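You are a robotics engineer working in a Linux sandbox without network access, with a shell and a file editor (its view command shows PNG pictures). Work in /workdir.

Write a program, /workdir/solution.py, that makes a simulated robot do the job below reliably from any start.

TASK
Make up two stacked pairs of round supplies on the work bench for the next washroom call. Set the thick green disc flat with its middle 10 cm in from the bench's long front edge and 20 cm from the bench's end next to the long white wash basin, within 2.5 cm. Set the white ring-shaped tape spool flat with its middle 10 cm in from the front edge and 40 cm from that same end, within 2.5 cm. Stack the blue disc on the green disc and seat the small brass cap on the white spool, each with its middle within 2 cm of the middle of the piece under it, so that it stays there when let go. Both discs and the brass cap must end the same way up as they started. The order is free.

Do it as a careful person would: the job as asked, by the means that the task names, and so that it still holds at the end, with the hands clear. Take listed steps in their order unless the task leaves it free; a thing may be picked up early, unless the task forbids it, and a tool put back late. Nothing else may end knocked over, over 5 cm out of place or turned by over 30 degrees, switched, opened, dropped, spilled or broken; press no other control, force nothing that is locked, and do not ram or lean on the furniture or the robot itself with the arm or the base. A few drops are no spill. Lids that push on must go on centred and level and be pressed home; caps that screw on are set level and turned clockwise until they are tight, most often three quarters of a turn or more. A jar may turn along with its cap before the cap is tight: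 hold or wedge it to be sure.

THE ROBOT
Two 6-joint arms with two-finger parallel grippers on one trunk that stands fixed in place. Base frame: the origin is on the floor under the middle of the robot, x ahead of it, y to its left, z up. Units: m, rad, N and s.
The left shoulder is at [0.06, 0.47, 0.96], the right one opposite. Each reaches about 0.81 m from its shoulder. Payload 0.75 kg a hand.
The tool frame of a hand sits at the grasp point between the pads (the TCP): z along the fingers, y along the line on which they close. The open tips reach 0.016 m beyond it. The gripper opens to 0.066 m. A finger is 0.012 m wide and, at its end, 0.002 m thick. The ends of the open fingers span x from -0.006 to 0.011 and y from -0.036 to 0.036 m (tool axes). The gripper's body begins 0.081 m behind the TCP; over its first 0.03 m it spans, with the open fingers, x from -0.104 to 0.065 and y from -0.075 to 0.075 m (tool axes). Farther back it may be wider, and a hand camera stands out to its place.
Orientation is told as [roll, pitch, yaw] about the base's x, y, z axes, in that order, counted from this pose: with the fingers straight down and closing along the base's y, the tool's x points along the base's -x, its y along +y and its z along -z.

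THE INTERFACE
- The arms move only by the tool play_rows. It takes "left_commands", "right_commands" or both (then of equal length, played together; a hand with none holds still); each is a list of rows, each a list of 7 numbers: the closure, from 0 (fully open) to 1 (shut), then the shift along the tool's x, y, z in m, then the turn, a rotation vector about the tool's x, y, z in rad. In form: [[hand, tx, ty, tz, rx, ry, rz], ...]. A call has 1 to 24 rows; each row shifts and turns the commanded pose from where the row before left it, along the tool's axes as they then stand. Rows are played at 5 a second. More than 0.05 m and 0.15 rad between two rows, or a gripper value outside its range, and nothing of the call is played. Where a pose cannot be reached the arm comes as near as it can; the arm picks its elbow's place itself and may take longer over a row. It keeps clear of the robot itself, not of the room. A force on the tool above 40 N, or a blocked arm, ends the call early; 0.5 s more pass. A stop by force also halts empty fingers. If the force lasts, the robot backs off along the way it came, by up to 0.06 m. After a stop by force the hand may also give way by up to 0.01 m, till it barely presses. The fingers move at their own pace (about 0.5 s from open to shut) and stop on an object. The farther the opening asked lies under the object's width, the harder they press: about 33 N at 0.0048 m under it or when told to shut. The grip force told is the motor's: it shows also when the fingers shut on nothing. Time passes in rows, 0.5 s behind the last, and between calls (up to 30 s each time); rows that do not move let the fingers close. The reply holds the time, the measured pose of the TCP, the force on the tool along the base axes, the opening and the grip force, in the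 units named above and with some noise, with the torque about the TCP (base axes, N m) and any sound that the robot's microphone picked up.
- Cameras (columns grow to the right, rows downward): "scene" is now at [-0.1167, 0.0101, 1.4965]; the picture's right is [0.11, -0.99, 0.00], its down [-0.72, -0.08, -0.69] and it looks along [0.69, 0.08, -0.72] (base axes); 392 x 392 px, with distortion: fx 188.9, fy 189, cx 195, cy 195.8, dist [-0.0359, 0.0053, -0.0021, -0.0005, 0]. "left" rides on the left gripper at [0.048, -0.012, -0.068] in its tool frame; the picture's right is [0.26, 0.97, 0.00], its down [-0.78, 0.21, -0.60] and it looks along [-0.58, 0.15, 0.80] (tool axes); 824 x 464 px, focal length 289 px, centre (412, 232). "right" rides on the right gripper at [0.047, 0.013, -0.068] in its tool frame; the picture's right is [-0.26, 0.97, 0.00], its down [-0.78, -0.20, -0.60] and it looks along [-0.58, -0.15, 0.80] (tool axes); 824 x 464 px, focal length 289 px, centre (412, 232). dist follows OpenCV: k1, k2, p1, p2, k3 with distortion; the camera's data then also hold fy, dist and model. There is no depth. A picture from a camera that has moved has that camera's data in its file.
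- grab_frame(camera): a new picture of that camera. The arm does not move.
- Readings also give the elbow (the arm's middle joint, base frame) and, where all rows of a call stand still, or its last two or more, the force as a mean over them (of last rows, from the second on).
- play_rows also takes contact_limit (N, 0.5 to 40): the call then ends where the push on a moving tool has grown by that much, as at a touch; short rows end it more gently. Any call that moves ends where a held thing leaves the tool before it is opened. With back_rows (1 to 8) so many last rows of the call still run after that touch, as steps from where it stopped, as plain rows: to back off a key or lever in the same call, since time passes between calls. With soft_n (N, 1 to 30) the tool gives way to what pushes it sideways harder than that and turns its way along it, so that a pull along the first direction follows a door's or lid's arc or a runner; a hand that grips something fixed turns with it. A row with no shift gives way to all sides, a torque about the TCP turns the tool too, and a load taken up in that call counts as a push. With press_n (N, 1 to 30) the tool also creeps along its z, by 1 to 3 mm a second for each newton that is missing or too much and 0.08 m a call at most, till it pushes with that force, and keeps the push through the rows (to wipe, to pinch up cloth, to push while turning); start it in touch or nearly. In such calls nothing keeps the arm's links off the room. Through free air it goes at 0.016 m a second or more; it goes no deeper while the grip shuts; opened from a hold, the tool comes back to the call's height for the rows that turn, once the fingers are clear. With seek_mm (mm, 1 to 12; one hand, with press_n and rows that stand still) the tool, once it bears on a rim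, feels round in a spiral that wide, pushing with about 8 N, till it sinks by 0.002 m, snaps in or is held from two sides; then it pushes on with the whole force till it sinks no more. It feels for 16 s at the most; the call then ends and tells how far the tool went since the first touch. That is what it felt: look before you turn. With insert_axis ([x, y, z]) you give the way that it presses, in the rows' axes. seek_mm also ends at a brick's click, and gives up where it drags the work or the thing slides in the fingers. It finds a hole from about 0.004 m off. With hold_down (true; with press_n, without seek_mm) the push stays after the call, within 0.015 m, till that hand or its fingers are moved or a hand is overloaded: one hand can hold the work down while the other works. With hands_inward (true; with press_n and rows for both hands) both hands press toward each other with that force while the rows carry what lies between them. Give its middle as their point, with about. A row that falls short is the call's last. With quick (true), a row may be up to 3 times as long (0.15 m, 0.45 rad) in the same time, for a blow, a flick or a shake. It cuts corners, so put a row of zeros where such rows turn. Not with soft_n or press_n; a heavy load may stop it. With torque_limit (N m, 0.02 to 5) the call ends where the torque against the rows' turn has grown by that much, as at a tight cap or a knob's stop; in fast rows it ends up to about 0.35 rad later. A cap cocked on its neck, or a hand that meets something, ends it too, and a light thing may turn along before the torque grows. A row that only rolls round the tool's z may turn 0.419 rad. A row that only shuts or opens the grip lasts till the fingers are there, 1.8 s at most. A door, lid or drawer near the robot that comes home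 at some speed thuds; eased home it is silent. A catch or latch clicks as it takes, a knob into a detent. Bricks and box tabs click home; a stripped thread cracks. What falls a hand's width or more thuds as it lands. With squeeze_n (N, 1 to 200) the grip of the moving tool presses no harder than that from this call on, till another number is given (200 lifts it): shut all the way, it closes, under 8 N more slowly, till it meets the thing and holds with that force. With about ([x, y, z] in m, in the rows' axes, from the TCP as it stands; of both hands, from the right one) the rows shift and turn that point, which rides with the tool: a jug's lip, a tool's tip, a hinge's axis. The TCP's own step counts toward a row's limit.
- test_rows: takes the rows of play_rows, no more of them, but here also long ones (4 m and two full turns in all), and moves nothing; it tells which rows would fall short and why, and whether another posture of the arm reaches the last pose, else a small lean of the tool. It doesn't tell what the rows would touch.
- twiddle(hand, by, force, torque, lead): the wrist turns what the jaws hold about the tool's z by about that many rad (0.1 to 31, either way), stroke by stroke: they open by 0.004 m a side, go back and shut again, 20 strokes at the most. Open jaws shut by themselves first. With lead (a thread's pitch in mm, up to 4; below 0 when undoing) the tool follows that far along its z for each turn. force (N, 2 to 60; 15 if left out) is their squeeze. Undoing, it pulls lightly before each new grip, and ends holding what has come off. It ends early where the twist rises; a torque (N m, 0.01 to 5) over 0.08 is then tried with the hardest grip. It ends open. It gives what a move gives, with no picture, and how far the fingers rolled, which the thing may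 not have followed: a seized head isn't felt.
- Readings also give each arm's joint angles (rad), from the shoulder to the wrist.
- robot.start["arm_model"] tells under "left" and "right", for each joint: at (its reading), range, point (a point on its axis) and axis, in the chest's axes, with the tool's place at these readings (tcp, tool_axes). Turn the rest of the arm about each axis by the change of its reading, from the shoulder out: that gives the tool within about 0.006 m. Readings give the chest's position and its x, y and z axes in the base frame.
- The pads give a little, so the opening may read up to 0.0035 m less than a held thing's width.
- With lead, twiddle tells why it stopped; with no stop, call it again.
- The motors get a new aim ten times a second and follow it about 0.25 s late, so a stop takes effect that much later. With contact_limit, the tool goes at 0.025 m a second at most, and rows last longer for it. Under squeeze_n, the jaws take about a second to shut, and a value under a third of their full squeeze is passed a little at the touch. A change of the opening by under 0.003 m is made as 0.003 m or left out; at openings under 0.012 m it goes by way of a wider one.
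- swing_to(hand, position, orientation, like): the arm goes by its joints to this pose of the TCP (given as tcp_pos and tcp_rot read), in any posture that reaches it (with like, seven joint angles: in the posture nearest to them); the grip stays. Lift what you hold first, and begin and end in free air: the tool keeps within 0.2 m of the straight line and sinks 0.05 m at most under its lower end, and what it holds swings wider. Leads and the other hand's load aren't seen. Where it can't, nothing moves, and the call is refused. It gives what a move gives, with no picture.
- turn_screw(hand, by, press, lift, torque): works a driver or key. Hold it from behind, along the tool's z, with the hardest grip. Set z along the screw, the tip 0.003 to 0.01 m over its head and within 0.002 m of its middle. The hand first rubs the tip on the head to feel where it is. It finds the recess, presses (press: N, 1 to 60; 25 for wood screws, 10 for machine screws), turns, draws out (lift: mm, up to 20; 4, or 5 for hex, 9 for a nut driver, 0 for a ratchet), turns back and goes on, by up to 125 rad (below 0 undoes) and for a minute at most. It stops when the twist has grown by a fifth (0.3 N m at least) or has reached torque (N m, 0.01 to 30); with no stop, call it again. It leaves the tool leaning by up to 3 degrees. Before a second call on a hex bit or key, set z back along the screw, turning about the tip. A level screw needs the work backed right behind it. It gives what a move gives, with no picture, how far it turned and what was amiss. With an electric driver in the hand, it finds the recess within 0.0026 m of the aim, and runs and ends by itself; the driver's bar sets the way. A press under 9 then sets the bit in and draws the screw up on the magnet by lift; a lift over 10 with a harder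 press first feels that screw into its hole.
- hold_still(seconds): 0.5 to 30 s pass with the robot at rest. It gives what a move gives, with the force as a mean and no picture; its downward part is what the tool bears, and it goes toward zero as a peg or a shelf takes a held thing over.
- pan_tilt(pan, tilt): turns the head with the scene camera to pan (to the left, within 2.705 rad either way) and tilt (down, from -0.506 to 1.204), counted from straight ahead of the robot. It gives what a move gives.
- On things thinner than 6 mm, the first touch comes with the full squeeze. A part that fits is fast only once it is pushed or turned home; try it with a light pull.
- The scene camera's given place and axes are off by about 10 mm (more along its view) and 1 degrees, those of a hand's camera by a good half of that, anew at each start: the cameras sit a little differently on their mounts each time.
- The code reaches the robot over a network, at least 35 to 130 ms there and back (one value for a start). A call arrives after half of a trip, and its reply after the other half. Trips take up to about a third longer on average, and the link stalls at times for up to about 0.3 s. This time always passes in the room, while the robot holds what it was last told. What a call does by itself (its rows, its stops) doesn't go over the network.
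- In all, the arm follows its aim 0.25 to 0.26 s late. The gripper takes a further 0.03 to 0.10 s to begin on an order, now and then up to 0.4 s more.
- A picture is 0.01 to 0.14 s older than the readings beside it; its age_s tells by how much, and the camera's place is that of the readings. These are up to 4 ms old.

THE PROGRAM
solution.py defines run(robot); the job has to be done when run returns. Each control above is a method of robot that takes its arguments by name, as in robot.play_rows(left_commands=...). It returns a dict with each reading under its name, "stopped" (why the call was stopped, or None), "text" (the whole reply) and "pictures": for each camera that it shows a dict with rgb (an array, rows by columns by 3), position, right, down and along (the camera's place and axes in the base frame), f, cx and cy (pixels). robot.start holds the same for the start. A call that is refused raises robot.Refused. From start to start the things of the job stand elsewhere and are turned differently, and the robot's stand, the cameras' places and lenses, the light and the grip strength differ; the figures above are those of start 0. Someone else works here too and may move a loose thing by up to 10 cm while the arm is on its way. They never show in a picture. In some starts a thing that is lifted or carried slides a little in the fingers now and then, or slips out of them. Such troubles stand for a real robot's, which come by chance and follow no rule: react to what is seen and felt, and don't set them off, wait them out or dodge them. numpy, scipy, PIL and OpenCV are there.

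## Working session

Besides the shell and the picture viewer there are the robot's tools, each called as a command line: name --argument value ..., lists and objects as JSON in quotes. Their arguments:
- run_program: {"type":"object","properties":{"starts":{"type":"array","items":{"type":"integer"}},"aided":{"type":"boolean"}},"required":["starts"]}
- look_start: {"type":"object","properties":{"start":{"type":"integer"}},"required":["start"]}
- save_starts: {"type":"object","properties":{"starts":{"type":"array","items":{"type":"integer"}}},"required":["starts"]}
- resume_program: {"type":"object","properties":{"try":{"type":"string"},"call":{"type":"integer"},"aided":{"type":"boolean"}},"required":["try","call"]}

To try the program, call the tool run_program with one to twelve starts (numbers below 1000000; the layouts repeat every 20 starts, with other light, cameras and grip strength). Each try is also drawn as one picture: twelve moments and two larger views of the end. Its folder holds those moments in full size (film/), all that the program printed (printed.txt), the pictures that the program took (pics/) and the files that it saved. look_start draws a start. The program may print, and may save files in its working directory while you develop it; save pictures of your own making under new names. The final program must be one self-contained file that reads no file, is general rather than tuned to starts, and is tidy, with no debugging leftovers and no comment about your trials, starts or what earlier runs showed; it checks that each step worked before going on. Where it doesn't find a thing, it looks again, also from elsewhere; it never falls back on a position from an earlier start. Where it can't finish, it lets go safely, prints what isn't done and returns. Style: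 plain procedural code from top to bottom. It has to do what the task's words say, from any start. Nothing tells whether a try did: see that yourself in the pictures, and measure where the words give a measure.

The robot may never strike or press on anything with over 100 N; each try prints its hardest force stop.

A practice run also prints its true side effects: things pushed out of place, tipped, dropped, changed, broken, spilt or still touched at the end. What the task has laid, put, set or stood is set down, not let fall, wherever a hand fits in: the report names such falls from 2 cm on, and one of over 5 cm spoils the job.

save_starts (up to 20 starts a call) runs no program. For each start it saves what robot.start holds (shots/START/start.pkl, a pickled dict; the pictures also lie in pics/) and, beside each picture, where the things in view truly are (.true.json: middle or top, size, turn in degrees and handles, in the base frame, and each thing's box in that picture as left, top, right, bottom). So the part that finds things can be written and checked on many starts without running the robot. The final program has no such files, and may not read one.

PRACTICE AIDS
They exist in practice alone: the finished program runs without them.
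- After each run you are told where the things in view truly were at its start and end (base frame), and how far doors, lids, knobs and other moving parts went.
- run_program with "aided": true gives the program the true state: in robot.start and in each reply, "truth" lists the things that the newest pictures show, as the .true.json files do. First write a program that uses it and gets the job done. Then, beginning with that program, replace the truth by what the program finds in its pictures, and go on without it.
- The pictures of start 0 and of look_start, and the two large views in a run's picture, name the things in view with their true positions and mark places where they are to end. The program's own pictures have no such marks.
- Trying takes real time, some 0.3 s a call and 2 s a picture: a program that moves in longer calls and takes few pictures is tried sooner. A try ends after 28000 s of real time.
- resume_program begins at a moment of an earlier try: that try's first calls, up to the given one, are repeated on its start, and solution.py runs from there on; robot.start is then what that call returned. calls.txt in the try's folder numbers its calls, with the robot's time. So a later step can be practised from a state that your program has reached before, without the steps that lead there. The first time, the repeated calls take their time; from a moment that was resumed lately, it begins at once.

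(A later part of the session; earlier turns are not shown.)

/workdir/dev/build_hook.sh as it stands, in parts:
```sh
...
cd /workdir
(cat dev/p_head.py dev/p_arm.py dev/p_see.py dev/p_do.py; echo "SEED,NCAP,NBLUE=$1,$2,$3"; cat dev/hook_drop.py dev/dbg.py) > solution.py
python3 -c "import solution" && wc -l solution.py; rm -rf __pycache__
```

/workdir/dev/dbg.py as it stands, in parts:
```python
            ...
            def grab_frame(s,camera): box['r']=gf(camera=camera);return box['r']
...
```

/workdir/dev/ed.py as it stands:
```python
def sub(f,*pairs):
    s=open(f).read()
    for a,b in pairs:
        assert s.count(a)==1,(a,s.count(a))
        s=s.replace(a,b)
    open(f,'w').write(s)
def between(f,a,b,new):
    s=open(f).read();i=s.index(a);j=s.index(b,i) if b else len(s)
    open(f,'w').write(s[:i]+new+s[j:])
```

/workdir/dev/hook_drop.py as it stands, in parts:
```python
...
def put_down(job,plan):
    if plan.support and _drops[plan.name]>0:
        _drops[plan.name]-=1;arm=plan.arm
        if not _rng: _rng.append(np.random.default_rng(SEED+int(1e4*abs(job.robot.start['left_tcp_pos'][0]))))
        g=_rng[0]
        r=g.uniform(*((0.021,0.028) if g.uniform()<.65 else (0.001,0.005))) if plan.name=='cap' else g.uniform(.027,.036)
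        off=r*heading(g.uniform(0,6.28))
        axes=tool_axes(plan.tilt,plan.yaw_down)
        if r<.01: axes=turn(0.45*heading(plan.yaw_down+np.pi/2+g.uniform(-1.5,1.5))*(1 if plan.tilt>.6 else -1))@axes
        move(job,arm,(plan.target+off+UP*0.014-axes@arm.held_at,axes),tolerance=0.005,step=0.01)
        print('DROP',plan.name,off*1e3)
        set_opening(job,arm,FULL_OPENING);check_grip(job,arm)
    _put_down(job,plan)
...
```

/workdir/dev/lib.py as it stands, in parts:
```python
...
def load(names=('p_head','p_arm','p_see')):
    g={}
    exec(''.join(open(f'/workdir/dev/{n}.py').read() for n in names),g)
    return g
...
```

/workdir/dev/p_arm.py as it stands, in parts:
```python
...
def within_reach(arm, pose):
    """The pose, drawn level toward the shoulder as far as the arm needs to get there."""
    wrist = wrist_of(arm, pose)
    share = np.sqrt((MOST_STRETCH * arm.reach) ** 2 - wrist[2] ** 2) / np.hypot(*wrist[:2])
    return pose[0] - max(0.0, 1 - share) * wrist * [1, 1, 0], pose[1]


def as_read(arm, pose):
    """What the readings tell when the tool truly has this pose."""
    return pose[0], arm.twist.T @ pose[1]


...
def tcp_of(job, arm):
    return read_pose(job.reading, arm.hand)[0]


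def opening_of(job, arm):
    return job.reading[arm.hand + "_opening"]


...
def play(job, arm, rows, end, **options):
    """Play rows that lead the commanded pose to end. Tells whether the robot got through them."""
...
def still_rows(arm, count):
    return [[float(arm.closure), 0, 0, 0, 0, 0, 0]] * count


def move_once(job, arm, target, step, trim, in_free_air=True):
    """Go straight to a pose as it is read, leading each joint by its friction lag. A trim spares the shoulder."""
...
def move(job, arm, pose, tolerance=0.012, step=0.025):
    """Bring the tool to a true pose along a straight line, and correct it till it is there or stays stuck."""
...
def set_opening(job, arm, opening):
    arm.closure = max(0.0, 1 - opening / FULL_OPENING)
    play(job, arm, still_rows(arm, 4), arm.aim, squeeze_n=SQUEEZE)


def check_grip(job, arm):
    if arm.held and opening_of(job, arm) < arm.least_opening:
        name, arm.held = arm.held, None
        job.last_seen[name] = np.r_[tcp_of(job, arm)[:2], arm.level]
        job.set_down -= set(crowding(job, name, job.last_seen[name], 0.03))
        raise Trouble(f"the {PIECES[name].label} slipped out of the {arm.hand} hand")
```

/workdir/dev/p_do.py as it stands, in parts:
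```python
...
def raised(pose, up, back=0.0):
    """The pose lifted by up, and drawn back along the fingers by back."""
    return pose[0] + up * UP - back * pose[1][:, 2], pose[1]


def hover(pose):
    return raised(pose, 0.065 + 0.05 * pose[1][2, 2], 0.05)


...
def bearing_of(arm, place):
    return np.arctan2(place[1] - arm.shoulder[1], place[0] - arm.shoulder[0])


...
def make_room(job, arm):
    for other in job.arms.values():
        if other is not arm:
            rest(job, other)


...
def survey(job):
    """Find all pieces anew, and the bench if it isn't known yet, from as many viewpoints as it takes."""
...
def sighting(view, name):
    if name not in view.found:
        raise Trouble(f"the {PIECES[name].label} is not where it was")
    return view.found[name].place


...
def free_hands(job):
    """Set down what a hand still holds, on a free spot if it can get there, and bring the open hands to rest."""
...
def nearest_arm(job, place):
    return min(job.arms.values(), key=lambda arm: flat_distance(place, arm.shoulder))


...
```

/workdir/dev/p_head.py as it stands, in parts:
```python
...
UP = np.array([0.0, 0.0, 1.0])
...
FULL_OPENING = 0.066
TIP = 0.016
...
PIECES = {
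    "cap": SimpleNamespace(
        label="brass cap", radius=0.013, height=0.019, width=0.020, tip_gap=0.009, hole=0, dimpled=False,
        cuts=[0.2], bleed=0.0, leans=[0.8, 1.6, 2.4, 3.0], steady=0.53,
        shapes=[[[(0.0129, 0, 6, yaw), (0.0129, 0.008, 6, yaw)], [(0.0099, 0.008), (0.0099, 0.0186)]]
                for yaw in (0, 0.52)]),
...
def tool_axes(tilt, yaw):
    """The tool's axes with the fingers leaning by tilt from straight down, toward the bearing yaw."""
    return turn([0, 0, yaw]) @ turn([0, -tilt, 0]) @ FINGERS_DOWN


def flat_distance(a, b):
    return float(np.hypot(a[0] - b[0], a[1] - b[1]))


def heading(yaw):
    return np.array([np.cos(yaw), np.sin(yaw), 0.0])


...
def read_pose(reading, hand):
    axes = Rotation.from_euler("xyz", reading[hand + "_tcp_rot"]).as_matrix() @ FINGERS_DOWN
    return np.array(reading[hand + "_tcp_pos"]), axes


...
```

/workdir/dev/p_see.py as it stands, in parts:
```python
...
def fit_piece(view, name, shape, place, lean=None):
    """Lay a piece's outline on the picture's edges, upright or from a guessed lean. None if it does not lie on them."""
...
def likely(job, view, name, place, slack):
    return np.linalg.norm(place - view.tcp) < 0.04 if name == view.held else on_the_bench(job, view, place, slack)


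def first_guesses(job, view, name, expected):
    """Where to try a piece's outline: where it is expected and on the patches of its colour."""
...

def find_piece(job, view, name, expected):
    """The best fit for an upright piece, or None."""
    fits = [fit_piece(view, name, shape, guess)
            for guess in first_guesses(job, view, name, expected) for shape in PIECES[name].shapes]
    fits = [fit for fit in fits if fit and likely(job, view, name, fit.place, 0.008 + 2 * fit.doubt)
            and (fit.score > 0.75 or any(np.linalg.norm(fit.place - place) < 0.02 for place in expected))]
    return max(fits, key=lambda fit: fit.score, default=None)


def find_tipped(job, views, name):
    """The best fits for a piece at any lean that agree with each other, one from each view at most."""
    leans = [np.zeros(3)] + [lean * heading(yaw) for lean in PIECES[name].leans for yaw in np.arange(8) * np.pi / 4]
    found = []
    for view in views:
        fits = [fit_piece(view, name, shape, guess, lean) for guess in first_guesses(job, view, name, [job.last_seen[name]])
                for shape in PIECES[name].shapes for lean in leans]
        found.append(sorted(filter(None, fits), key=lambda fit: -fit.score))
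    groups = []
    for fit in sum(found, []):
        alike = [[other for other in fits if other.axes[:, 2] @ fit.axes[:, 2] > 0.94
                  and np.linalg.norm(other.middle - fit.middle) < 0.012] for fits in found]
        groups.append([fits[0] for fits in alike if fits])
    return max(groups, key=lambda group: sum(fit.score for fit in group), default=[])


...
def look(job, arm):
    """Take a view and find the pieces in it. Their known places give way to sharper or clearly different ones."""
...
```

```bash
cd /workdir; mkdir -p dev/bak4; cp dev/p_*.py dev/bak4/
python3 - <<'E'
import sys; sys.path.insert(0,'dev')
from ed import *
sub('dev/hook_drop.py',("set_opening(job,arm,FULL_OPENING);check_grip(job,arm)","set_opening(job,arm,FULL_OPENING);arm.least_opening=1;check_grip(job,arm)"))
between('dev/p_see.py','def find_piece(','def find_tipped(','''def find_piece(job, view, name, expected):
    """The best fit for an upright piece, or None. Less is asked of a fit where the piece is expected."""
    fits = []
    for guess, shape in product(first_guesses(job, view, name, expected), PIECES[name].shapes):
        fit = fit_piece(view, name, shape, guess)
        if fit:
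            known = any(np.linalg.norm(fit.place - place) < 0.02 for place in expected)
            if (known or fit.score > 0.75) and likely(job, view, name, fit.place, 0.012 + 0.01 * known + 2 * fit.doubt):
                fits.append(fit)
    return max(fits, key=lambda fit: fit.score, default=None)


''')
E
cat > dev/hook_drag.py <<'E'

# ---- experiment: drag the blue disc by its top
def touch_pose(name, place, tilt, yaw):
    axes = tool_axes(tilt, yaw)
    return place + UP * PIECES[name].height - axes @ [0.0052, 0, TIP], axes
def truth_of(job,arm):
    r=job.robot.grab_frame(camera=arm.hand)
    t=[t for t in r.get('truth',[]) if t['name']=='cistern tablet']
    return (np.array(t[0]['centre'])*1e3,t[0]['tilt']) if t else None
def drag(job,arm,name,tilt,short,way,depth):
    place=job.places[name];yaw=bearing_of(arm,place)
    move(job,arm,hover(touch_pose(name,place,tilt,yaw)))
    place=sighting(look(job,arm),name);yaw=bearing_of(arm,place)
    set_opening(job,arm,0.012)
    pose=touch_pose(name,place-short*heading(yaw),tilt,yaw)
    move(job,arm,raised(pose,0.012),tolerance=0.003,step=0.01)
    v=look(job,arm)
    place=job.places[name]
    pose=touch_pose(name,place-short*heading(yaw),tilt,yaw)
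    t0=truth_of(job,arm)
    target=within_reach(arm,as_read(arm,pose))
    print('DRAG tilt %.0f dist %.0f short %.0f way %.0f depth %.0f'%(np.degrees(tilt),1e3*flat_distance(place,arm.shoulder),1e3*(short+flat_distance(target[0],pose[0])),way*1e3,depth*1e3))
    move_once(job,arm,raised(target,-depth),0.005,trim=False,in_free_air=False)
    t1=truth_of(job,arm)
    p=tcp_of(job,arm)
    move_once(job,arm,(target[0]-depth*UP+way*heading(yaw),target[1]),0.005,trim=False,in_free_air=False)
    t2=truth_of(job,arm)
    q=tcp_of(job,arm)
    move(job,arm,raised((q,pose[1]),0.04),step=0.01)
    set_opening(job,arm,FULL_OPENING)
    t3=truth_of(job,arm)
    print('   tcp moved',(q-p)*1e3,'truth',t0,t1,t2,t3)
    job.last_seen[name]=place+way*heading(yaw)
    sighting(look(job,arm),name)
def work(job):
    free_hands(job);survey(job)
    arm=nearest_arm(job,job.places['blue']);make_room(job,arm)
    for tilt,short,way,depth in EXP:
        try:
            d=flat_distance(job.places['blue'],arm.shoulder)
            drag(job,arm,'blue',np.radians(tilt),short*1e-3,way*1e-3 if way<100 else way*1e-3-d,depth*1e-3)
        except Trouble as t: print(t)
EXP=[(60,0,-30,6),(62,6,790,10),(63,0,-40,10),(62,6,800,10),(64,0,-40,6),(62,6,800,10),(64,0,-40,14)]
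E
cat > dev/build_with.sh <<'E'
#!/bin/bash
cd /workdir
cat dev/p_head.py dev/p_arm.py dev/p_see.py dev/p_do.py "$@" dev/dbg.py > solution.py
python3 -c "import solution" && wc -l solution.py; rm -rf __pycache__
E
chmod +x dev/build_with.sh; dev/build_with.sh dev/hook_drag.py
```

```text
1417 solution.py
```

run_program --starts '[8,17]' --aided true

```text
start 8: the program ran to its end; ended at 187 s after 122 calls; force stops 0; side effects: none; picture: runs/024_start8/film.png
truly, at the start (base frame, m): rim block middle [0.646, -0.194, 0.871], turned 2.0 degrees; thread tape spool middle [0.583, 0.262, 0.867], turned 116.0 degrees; cistern tablet middle [0.66, -0.005, 0.869], turned 18.0 degrees; brass stop end middle [0.568, 0.144, 0.869], turned 99.0 degrees
truly, at the end (base frame, m): rim block middle [0.646, -0.194, 0.871], turned 2.0 degrees; thread tape spool middle [0.583, 0.262, 0.867], turned 116.0 degrees; cistern tablet middle [0.664, -0.003, 0.869], turned 14.0 degrees; brass stop end middle [0.568, 0.144, 0.869], turned 99.0 degrees
truly, parts that move: floor cleaner trigger turns from 0 (shut) to 20 (open) degrees: -0 at the start, -0 to -0 on the way, -0 at the end; kitchen scale tare button slides from 0 (shut) to 2 (open) mm: -0 at the start, -0 to -0 on the way, -0 at the end; glass cleaner trigger turns from 0 (shut) to 20 (open) degrees: -0 at the start, -0 to -0 on the way, -0 at the end
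DRAG tilt 60 dist 761 short 0 way -30 depth 6
   tcp moved [-23.6 -19.6 -17.5] truth (array([660.,  -5., 869.]), 0) (array([660.,  -5., 869.]), 0) (array([661.,  -5., 869.]), 0) (array([661.,  -5., 869.]), 0)
DRAG tilt 62 dist 762 short 6 way 28 depth 10
   tcp moved [21.8 13.1 -1.9] truth (array([661.,  -5., 869.]), 0) (array([661.,  -5., 869.]), 0) (array([660.,  -6., 871.]), 5) (array([660.,  -6., 869.]), 0)
the blue disc is not where it was
DRAG tilt 63 dist 761 short 0 way -40 depth 10
   tcp moved [-33.6 -25.8 -12. ] truth (array([660.,  -6., 869.]), 0) (array([660.,  -6., 869.]), 0) (array([660.,  -6., 869.]), 0) (array([660.,  -6., 869.]), 0)
DRAG tilt 62 dist 761 short 6 way 40 depth 10
   tcp moved [27.3 19.5 -2. ] truth (array([660.,  -6., 869.]), 0) (array([660.,  -6., 869.]), 0) (array([663.,  -5., 874.]), 17) (array([664.,  -2., 869.]), 0)
the blue disc is not where it was
DRAG tilt 64 dist 766 short 0 way -40 depth 6
   tcp moved [-32.3 -26.1  -5.5] truth (array([664.,  -2., 869.]), 0) (array([664.,  -2., 869.]), 0) (array([664.,  -2., 869.]), 0) (array([664.,  -2., 869.]), 0)
DRAG tilt 62 dist 766 short 6 way 34 depth 10
   tcp moved [22.7 16.8 -2.3] truth (array([664.,  -2., 869.]), 0) (array([664.,  -2., 869.]), 0) (array([664.,  -3., 870.]), 3) (array([664.,  -3., 869.]), 0)
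the blue disc is not where it was
DRAG tilt 64 dist 766 short 0 way -40 depth 14
the right hand stays 0.031 m off its way
Not in place: brass cap, blue disc, white spool, green disc.

start 17: the program ran to its end; ended at 122 s after 79 calls; force stops 6, the hardest at 40 N; side effects: none; picture: runs/024_start17/film.png
truly, at the start (base frame, m): rim block middle [0.642, -0.261, 0.871], turned -16.0 degrees; thread tape spool middle [0.552, 0.288, 0.867], turned 4.0 degrees; cistern tablet middle [0.656, -0.046, 0.869], turned 90.0 degrees; brass stop end middle [0.546, 0.135, 0.869], turned -114.0 degrees
truly, at the end (base frame, m): rim block middle [0.642, -0.261, 0.871], turned -16.0 degrees; thread tape spool middle [0.552, 0.288, 0.867], turned 4.0 degrees; cistern tablet middle [0.672, -0.034, 0.869], turned 91.0 degrees; brass stop end middle [0.546, 0.135, 0.869], turned -114.0 degrees
truly, parts that move: floor cleaner trigger turns from 0 (shut) to 20 (open) degrees: -0 at the start, -0 to -0 on the way, -0 at the end; kitchen scale tare button slides from 0 (shut) to 2 (open) mm: -0 at the start, -0 to -0 on the way, -0 at the end; glass cleaner trigger turns from 0 (shut) to 20 (open) degrees: -0 at the start, -0 to -0 on the way, -0 at the end; sprayer relief button slides from 0 (shut) to 4 (open) mm: -0 at the start, -0 to -0 on the way, -0 at the end
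DRAG tilt 60 dist 732 short 0 way -30 depth 6
   tcp moved [-26.  -20.3 -17.4] truth (array([656., -46., 869.]), 0) (array([656., -46., 869.]), 0) (array([657., -46., 869.]), 0) (array([657., -46., 869.]), 0)
DRAG tilt 62 dist 733 short 6 way 57 depth 10
   tcp moved [46.4 33.9 -4.3] truth (array([657., -46., 869.]), 0) (array([657., -46., 869.]), 0) (array([671., -36., 874.]), 16) (array([669., -37., 869.]), 0)
the blue disc is not where it was
the blue disc is not where it was
the blue disc is not where it was
the blue disc is not where it was
DRAG tilt 62 dist 749 short 6 way 67 depth 10
   tcp moved [34.8 27.4 -5. ] truth (array([669., -37., 869.]), 0) (array([670., -37., 869.]), 0) (array([674., -33., 874.]), 16) (array([672., -34., 869.]), 0)
the blue disc is not where it was
the blue disc is not where it was
Not in place: brass cap, blue disc, white spool, green disc.
```

```bash
cd /workdir; cat > dev/hook_drag.py <<'E'

# ---- experiment: light pinch before the middle
def truth_of(job,arm):
    r=job.robot.grab_frame(camera=arm.hand)
    t=[t for t in r.get('truth',[]) if t['name']=='cistern tablet']
    return (np.array(t[0]['centre'])*1e3,t[0]['tilt']) if t else None
def drag(job,arm,name,tilt,short,way,force):
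    place=job.places[name];yaw=bearing_of(arm,place)
    def pose_for(place):
        axes=tool_axes(tilt,yaw)
        return place-short*heading(yaw)+UP*0.009-TIP*axes[:,2],axes
    move(job,arm,hover(pose_for(place)))
    for up,back in ((0.012,0.018),(0,0),(0,0)):
        place=sighting(look(job,arm),name)
        move(job,arm,raised(pose_for(place),up,back),tolerance=0.002,step=0.01)
    v=look(job,arm);place=sighting(v,name)
    tips=v.tcp+TIP*v.tool[:,2]
    t0=truth_of(job,arm)
    print('PINCH force %.0f short %.1f across %.1f up %.1f way %.0f'%(force,(place-tips)@heading(yaw)*1e3,(place-tips)@heading(yaw+np.pi/2)*1e3,(tips-place)[2]*1e3,way*1e3))
    arm.closure=1.0
    play(job,arm,still_rows(arm,6),arm.aim,squeeze_n=force)
    o1=opening_of(job,arm),job.reading[arm.hand+'_grasp_force']
    t1=truth_of(job,arm)
    p,axes=read_pose(job.reading,arm.hand)
    move_once(job,arm,(p+way*heading(yaw)+0.003*UP,axes),0.01,trim=False,in_free_air=False)
    t2=truth_of(job,arm)
    q=tcp_of(job,arm)
    print('   opening',o1,opening_of(job,arm),'tcp moved',(q-p)*1e3,'truth',t0,t1,t2)
    set_opening(job,arm,FULL_OPENING)
    move(job,arm,raised((q,arm.twist@axes),0.04,0.01),step=0.01)
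    job.last_seen[name]=place+way*heading(yaw)
    sighting(look(job,arm),name)
def work(job):
    free_hands(job);survey(job)
    arm=nearest_arm(job,job.places['blue']);make_room(job,arm)
    for short,force in EXP:
        try:
            d=flat_distance(job.places['blue'],arm.shoulder)
            drag(job,arm,'blue',np.radians(55),short*1e-3,min(-0.015,0.72-d),force)
        except Trouble as t: print(t);survey(job)
EXP=[(6,3),(9,3),(12,3),(9,20),(9,1),(14,1.5),(6,20),(4,20)]
E
dev/build_with.sh dev/hook_drag.py
```

```text
1415 solution.py
```

run_program --starts '[8,17]' --aided true

```text
start 8: the program ran to its end; ended at 232 s after 174 calls; force stops 0; side effects: none; picture: runs/025_start8/film.png
truly, at the start (base frame, m): rim block middle [0.646, -0.194, 0.871], turned 2.0 degrees; thread tape spool middle [0.583, 0.262, 0.867], turned 116.0 degrees; cistern tablet middle [0.66, -0.005, 0.869], turned 18.0 degrees; brass stop end middle [0.568, 0.144, 0.869], turned 99.0 degrees
truly, at the end (base frame, m): rim block middle [0.646, -0.194, 0.871], turned 2.0 degrees; thread tape spool middle [0.583, 0.262, 0.867], turned 116.0 degrees; cistern tablet middle [0.598, -0.05, 0.869], turned 18.0 degrees; brass stop end middle [0.568, 0.144, 0.869], turned 99.0 degrees
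truly, parts that move: floor cleaner trigger turns from 0 (shut) to 20 (open) degrees: -0 at the start, -0 to -0 on the way, -0 at the end; kitchen scale tare button slides from 0 (shut) to 2 (open) mm: -0 at the start, -0 to -0 on the way, -0 at the end; glass cleaner trigger turns from 0 (shut) to 20 (open) degrees: -0 at the start, -0 to -0 on the way, -0 at the end
the blue disc is not where it was
PINCH force 3 short 10.8 across 2.5 up 7.3 way -38
   opening (0.0396, 1.7) 0.0088 tcp moved [-28.7 -25.5  -5.3] truth (array([660.,  -5., 869.]), 0) (array([662.,  -7., 869.]), 0) (array([646., -18., 869.]), 0)
PINCH force 3 short 10.7 across 1.5 up 8.7 way -21
   opening (0.0372, 1.9) 0.0207 tcp moved [-9.5 -5.  -1.2] truth (array([646., -18., 869.]), 0) (array([647., -19., 869.]), 0) (array([647., -19., 869.]), 0)
PINCH force 20 short 9.4 across -0.0 up 9.0 way -24
   opening (0.0387, 18.0) 0.0387 tcp moved [-20.9 -11.6   0.3] truth (array([648., -18., 869.]), 0) (array([649., -18., 869.]), 0) (array([627., -30., 869.]), 0)
PINCH force 1 short 8.8 across 0.3 up 9.9 way -15
   opening (0.0387, 2.9) 0.0387 tcp moved [-13.6  -7.2   0.3] truth (array([628., -30., 869.]), 0) (array([627., -29., 869.]), 0) (array([614., -36., 869.]), 0)
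PINCH force 2 short 14.2 across 0.7 up 7.5 way -15
   opening (0.0163, 0.1) 0.0 tcp moved [-10.8  -7.9  -0.2] truth (array([614., -37., 869.]), 0) (array([622., -32., 869.]), 0) (array([623., -31., 869.]), 0)
PINCH force 20 short 5.8 across 0.4 up 7.5 way -15
   opening (0.0398, 19.6) 0.0398 tcp moved [-11.9  -8.8   2.1] truth (array([623., -31., 869.]), 0) (array([622., -31., 869.]), 0) (array([611., -40., 871.]), 0)
PINCH force 20 short 4.3 across 1.0 up 7.6 way -15
   opening (0.04, 19.0) 0.04 tcp moved [-13.2 -10.2   0.6] truth (array([611., -40., 869.]), 0) (array([611., -40., 869.]), 0) (array([598., -50., 870.]), 1)
Not in place: brass cap, blue disc, white spool, green disc.

start 17: the program ran to its end; ended at 199 s after 159 calls; force stops 0; side effects: none; picture: runs/025_start17/film.png
truly, at the start (base frame, m): rim block middle [0.642, -0.261, 0.871], turned -16.0 degrees; thread tape spool middle [0.552, 0.288, 0.867], turned 4.0 degrees; cistern tablet middle [0.656, -0.046, 0.869], turned 90.0 degrees; brass stop end middle [0.546, 0.135, 0.869], turned -114.0 degrees
truly, at the end (base frame, m): rim block middle [0.642, -0.261, 0.871], turned -16.0 degrees; thread tape spool middle [0.552, 0.288, 0.867], turned 4.0 degrees; cistern tablet middle [0.593, -0.088, 0.869], turned 75.0 degrees; brass stop end middle [0.546, 0.135, 0.869], turned -114.0 degrees
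truly, parts that move: floor cleaner trigger turns from 0 (shut) to 20 (open) degrees: -0 at the start, -0 to -0 on the way, -0 at the end; kitchen scale tare button slides from 0 (shut) to 2 (open) mm: -0 at the start, -0 to -0 on the way, -0 at the end; glass cleaner trigger turns from 0 (shut) to 20 (open) degrees: -0 at the start, -0 to -0 on the way, -0 at the end
PINCH force 3 short 7.7 across -0.8 up 7.3 way -15
   opening (0.04, 2.9) 0.04 tcp moved [-11.1  -9.5  -0.1] truth (array([656., -46., 869.]), 0) (array([655., -43., 869.]), 0) (array([644., -53., 869.]), 0)
PINCH force 3 short 9.9 across 0.0 up 8.0 way -15
   opening (0.0386, 2.3) 0.0374 tcp moved [-13.4  -8.1  -0.6] truth (array([644., -53., 869.]), 0) (array([643., -53., 869.]), 0) (array([631., -60., 869.]), 0)
PINCH force 3 short 13.2 across -0.9 up 8.1 way -15
   opening (0.0351, 1.5) 0.0023 tcp moved [-10.9  -9.3   1.5] truth (array([631., -60., 869.]), 0) (array([632., -60., 869.]), 0) (array([632., -60., 869.]), 0)
PINCH force 20 short 10.0 across -0.1 up 8.0 way -15
   opening (0.0362, 19.2) 0.036 tcp moved [-12.3  -9.    0.6] truth (array([632., -60., 869.]), 0) (array([633., -59., 869.]), 0) (array([621., -68., 869.]), 1)
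PINCH force 1 short 9.3 across -0.3 up 7.8 way -15
   opening (0.038, 3.2) 0.038 tcp moved [-12.8  -9.2   0.1] truth (array([621., -67., 869.]), 0) (array([621., -66., 869.]), 0) (array([608., -75., 869.]), 1)
PINCH force 2 short 14.9 across 0.8 up 8.6 way -15
   opening (0.0, 5.7) 0.0 tcp moved [-10.4 -10.1   2.2] truth (array([608., -75., 869.]), 0) (array([616., -68., 869.]), 0) (array([616., -68., 869.]), 0)
PINCH force 20 short 6.9 across 0.3 up 8.7 way -15
   opening (0.0389, 18.2) 0.0389 tcp moved [-10.9 -10.2   0.3] truth (array([616., -68., 869.]), 0) (array([616., -68., 869.]), 0) (array([605., -78., 869.]), 0)
PINCH force 20 short 4.3 across -0.6 up 9.5 way -15
   opening (0.0394, 19.4) 0.0394 tcp moved [-10.6 -11.4   0. ] truth (array([604., -78., 869.]), 0) (array([605., -78., 869.]), 0) (array([593., -88., 869.]), 0)
Not in place: brass cap, blue disc, white spool, green disc.
```

```bash
cd /workdir; ls runs/024_start8 runs/024_start8/film; grep -A12 "PRINT DRAG" runs/024_start8/trace.txt | grep "TOUCH\|DRAG" | cut -c1-230
```

```text
runs/024_start8:
calls.txt
film
film.png
log.pkl
pics
printed.txt
solution.py
trace.txt

runs/024_start8/film:
00_0s.png
01_11s.png
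02_33s.png
03_47s.png
04_65s.png
05_77s.png
06_94s.png
07_106s.png
08_129s.png
09_146s.png
10_177s.png
11_187s.png
PRINT DRAG tilt 60 dist 761 short 0 way -30 depth 6
   47.2 move r [655.1 -14.3 885.7] TOUCH [  3.3  -0.9 -11.7] err [0.5 0.2 6.9] elb 0.82 j4 0.0 j5 0.26 F [7.6, 7.3, 7.9] op 0.0119  
   51.1 move r [631.2 -32.6 885.7] TOUCH [-23.6 -19.6 -17.5] err [  0.8  -1.1 -10.6] elb 1.07 j4 0.1 j5 0.13 F [24.5, 15.6, -5.7] op 0.0119  
PRINT DRAG tilt 62 dist 762 short 6 way 28 depth 10
   66.8 move r [651.3 -18.1 881.6] TOUCH [  5.1   4.2 -11.8] err [ 2.2  3.3 10.4] elb 0.88 j4 0.0 j5 0.17 F [-19.2, -13.3, 8.0] op 0.0119  
   71.3 move r [673.5  -1.1 881.6] TOUCH [21.8 13.1 -1.9] err [ 1.8 -0.6  8.5] elb 0.54 j4 0.0 j5 0.35 F [-27.0, -19.5, 4.8] op 0.0121  
PRINT DRAG tilt 63 dist 761 short 0 way -40 depth 10
   89.2 move r [655.1 -15.5 881.2] TOUCH [  1.6   2.7 -12.3] err [ 0.5  1.3 10.8] elb 0.87 j4 0.0 j5 0.16 F [-5.5, -7.0, 10.4] op 0.0117  
   94.0 move r [623.3 -39.8 881.2] TOUCH [-33.6 -25.8 -12. ] err [-1.3 -0.2 -1.2] elb 1.20 j4 0.2 j5 0.00 F [22.3, 12.2, -7.7] op 0.0117  
PRINT DRAG tilt 62 dist 761 short 6 way 40 depth 10
  108.3 move r [650.5 -19.2 881.4] TOUCH [ -0.4   5.  -14. ] err [ 0.2  2.1 10.5] elb 0.91 j4 0.0 j5 0.16 F [-6.9, -6.3, 9.4] op 0.0121  
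  114.9 move r [682.    4.8 881.4] TOUCH [27.3 19.5 -2. ] err [-4.  -2.4  8.5] elb 0.44 j4 0.0 j5 0.40 F [-25.8, -18.7, 4.8] op 0.0121  
PRINT DRAG tilt 64 dist 766 short 0 way -40 depth 6
  132.2 move r [659.  -12.4 885. ] TOUCH [  1.9   2.3 -12.5] err [1.  1.8 6.8] elb 0.82 j4 0.0 j5 0.17 F [-21.9, -16.3, 6.4] op 0.0119  
  136.9 move r [627.2 -36.6 885. ] TOUCH [-32.3 -26.1  -5.5] err [ 0.5 -0.1  1.3] elb 1.17 j4 0.3 j5 0.00 F [21.3, 7.1, -8.5] op 0.0119  
PRINT DRAG tilt 62 dist 766 short 6 way 34 depth 10
  151.1 move r [654.6 -15.6 881.2] TOUCH [  0.4   2.  -13.4] err [ 0.7  1.4 11. ] elb 0.86 j4 0.0 j5 0.18 F [4.4, 4.0, 7.8] op 0.0123  
  156.6 move r [681.7   5.1 881.2] TOUCH [22.7 16.8 -2.3] err [-3.7 -2.5  8.7] elb 0.44 j4 0.0 j5 0.39 F [-26.0, -18.9, 4.5] op 0.0123  
PRINT DRAG tilt 64 dist 766 short 0 way -40 depth 14
  172.3 move r [658.8 -13.  877.1] TOUCH [  4.8   3.6 -12.8] err [ 3.1  2.  14.8] elb 0.82 j4 0.0 j5 0.15 F [-21.1, -14.5, 7.6] op 0.0121  
  177.1 move r [627.  -37.2 877.1] TOUCH [-28.5 -24.7 -11.6] err [6.4 1.5 3.2] elb 1.13 j4 0.3 j5 0.01 F [22.0, 8.3, -8.5] op 0.0121 STOP short 
  182.8 move r [ 613.1  -51.4 1012.5] TOUCH [-24.1 -19.9  84.5] err [-2.6 -3.2 24. ] elb 1.22 j4 0.1 j5 0.18 F [20.3, 13.9, -1.6] op 0.042  
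```

View /workdir/runs/024_start8/film.png

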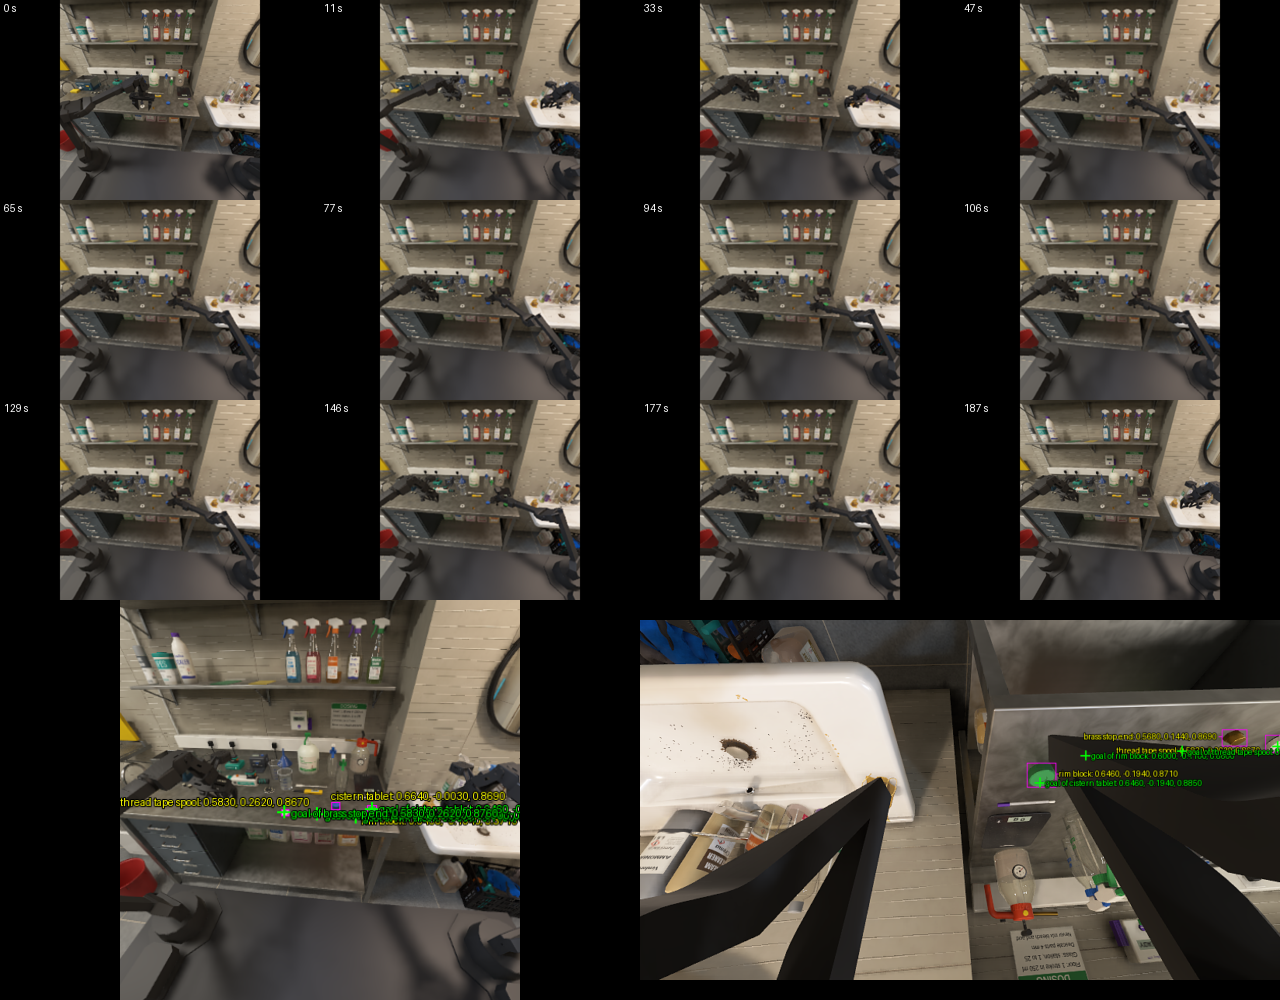

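```bash
cd /workdir; cat > dev/hook_drag.py <<'E'

# ---- experiment: how flat can the hand lie
def probe(job,arm,tilt):
    place=job.places['blue'];yaw=bearing_of(arm,place)
    axes=tool_axes(tilt,yaw)
    spot=place-0.028*heading(yaw)
    spot=arm.shoulder+0.765*heading(yaw+(0.055 if arm.hand=='right' else -0.055));spot[2]=place[2]
    h0=max(0,0.0628*np.sin(tilt)-0.088*np.cos(tilt))+0.012
    pose=spot+UP*h0-axes@[0.0052,0,TIP],axes
    move(job,arm,raised(pose,0.04,0.01))
    look(job,arm)
    move(job,arm,pose,tolerance=0.003,step=0.01)
    look(job,arm)
    for k in range(12):
        position, ax = read_pose(job.reading, arm.hand)
        move_once(job, arm, (position - 0.006 * UP, as_read(arm,pose)[1]), 0.005, trim=False, in_free_air=False)
        if position[2] - tcp_of(job, arm)[2] < 0.002: break
    v=look(job,arm)
    low=v.tcp+v.tool@[0.0052,0,TIP]
    f=v.found.get('blue')
    print('PROBE',arm.hand,'tilt %.1f true %.1f'%(np.degrees(tilt),np.degrees(np.arccos(-v.tool[2,2]))),'tip over level %.1f'%((low[2]-arm.level)*1e3),'over blue',f and round((low[2]-f.place[2])*1e3,1),'tip z %.1f'%(low[2]*1e3),job.reading[arm.hand+'_wrist_force'],job.reading[arm.hand+'_wrist_torque'])
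    move(job,arm,raised(pose,0.04,0.01))
def work(job):
    free_hands(job);survey(job)
    for arm in job.arms.values():
      make_room(job,arm)
      for tilt in (52,62,66,70,74):
        try: probe(job,arm,np.radians(tilt))
        except Trouble as t: print(t)
E
dev/build_with.sh dev/hook_drag.py; python3 - <<'E'
import json,glob
for s in (8,17,4):
    for f in glob.glob(f'/workdir/shots/{s}/pics/*scene*.true.json'):
        T=json.load(open(f)); T=T['things'] if isinstance(T,dict) and 'things' in T else T
        print(s,[(t['name'],t['centre']) for t in T if .45<t['centre'][0]<.85 and .85<t['centre'][2]<1.05 and abs(t['centre'][1])<.45])
E
```

```text
1403 solution.py
8 [('rim block', [0.646, -0.194, 0.871]), ('thread tape spool', [0.583, 0.262, 0.867]), ('cistern tablet', [0.66, -0.005, 0.869]), ('brass stop end', [0.568, 0.144, 0.869])]
17 [('rim block', [0.642, -0.261, 0.871]), ('thread tape spool', [0.552, 0.288, 0.867]), ('cistern tablet', [0.656, -0.046, 0.869]), ('brass stop end', [0.546, 0.135, 0.869])]
4 [('rim block', [0.53, -0.173, 0.871]), ('thread tape spool', [0.563, 0.418, 0.867]), ('cistern tablet', [0.617, 0.024, 0.869]), ('brass stop end', [0.583, 0.311, 0.869]), ('hygiene swab', [0.76, -0.143, 0.865])]
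```

run_program --starts '[8]' --aided true

```text
start 8: the program ran to its end; ended at 170 s after 122 calls; force stops 0; side effects: none; picture: runs/026_start8/film.png
truly, at the start (base frame, m): rim block middle [0.646, -0.194, 0.871], turned 2.0 degrees; thread tape spool middle [0.583, 0.262, 0.867], turned 116.0 degrees; cistern tablet middle [0.66, -0.005, 0.869], turned 18.0 degrees; brass stop end middle [0.568, 0.144, 0.869], turned 99.0 degrees
truly, at the end (base frame, m): rim block middle [0.646, -0.194, 0.871], turned 2.0 degrees; thread tape spool middle [0.583, 0.262, 0.867], turned 116.0 degrees; cistern tablet middle [0.607, -0.068, 0.869], turned 12.0 degrees; brass stop end middle [0.568, 0.144, 0.869], turned 99.0 degrees
truly, parts that move: floor cleaner trigger turns from 0 (shut) to 20 (open) degrees: -0 at the start, -0 to -0 on the way, -0 at the end; kitchen scale tare button slides from 0 (shut) to 2 (open) mm: -0 at the start, -0 to -0 on the way, -0 at the end; glass cleaner trigger turns from 0 (shut) to 20 (open) degrees: -0 at the start, -0 to -0 on the way, -0 at the end
PROBE left tilt 52.0 true 52.5 tip over level 19.4 over blue 17.6 tip z 882.6 [-19.3, 18.1, 4.4] [-0.42, -0.14, -0.02]
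PROBE left tilt 62.0 true 62.5 tip over level 20.7 over blue 18.0 tip z 883.8 [2.8, -3.3, 5.2] [0.32, 0.23, 0.11]
PROBE left tilt 66.0 true 67.2 tip over level 30.9 over blue 28.5 tip z 894.1 [-1.5, 7.3, 6.4] [0.15, 0.14, 0.15]
PROBE left tilt 70.0 true 70.9 tip over level 18.5 over blue 17.7 tip z 881.7 [-10.6, 6.4, 8.0] [0.31, 0.19, -0.23]
the left hand stays 0.050 m off its way
PROBE right tilt 52.0 true 52.7 tip over level -2.2 over blue None tip z 861.2 [20.1, 17.0, 7.6] [-0.36, 0.05, 0.06]
PROBE right tilt 62.0 true 62.7 tip over level 1.9 over blue None tip z 865.2 [10.5, 11.8, 6.9] [-0.74, 0.33, -0.07]
PROBE right tilt 66.0 true 66.8 tip over level 26.5 over blue None tip z 889.8 [-0.9, 1.7, 3.8] [-0.27, 0.08, -0.08]
PROBE right tilt 70.0 true 70.2 tip over level 17.0 over blue None tip z 880.3 [-9.2, -4.4, 15.3] [-0.23, 0.41, 0.0]
the right hand stays 0.049 m off its way
Not in place: brass cap, blue disc, white spool, green disc.
```

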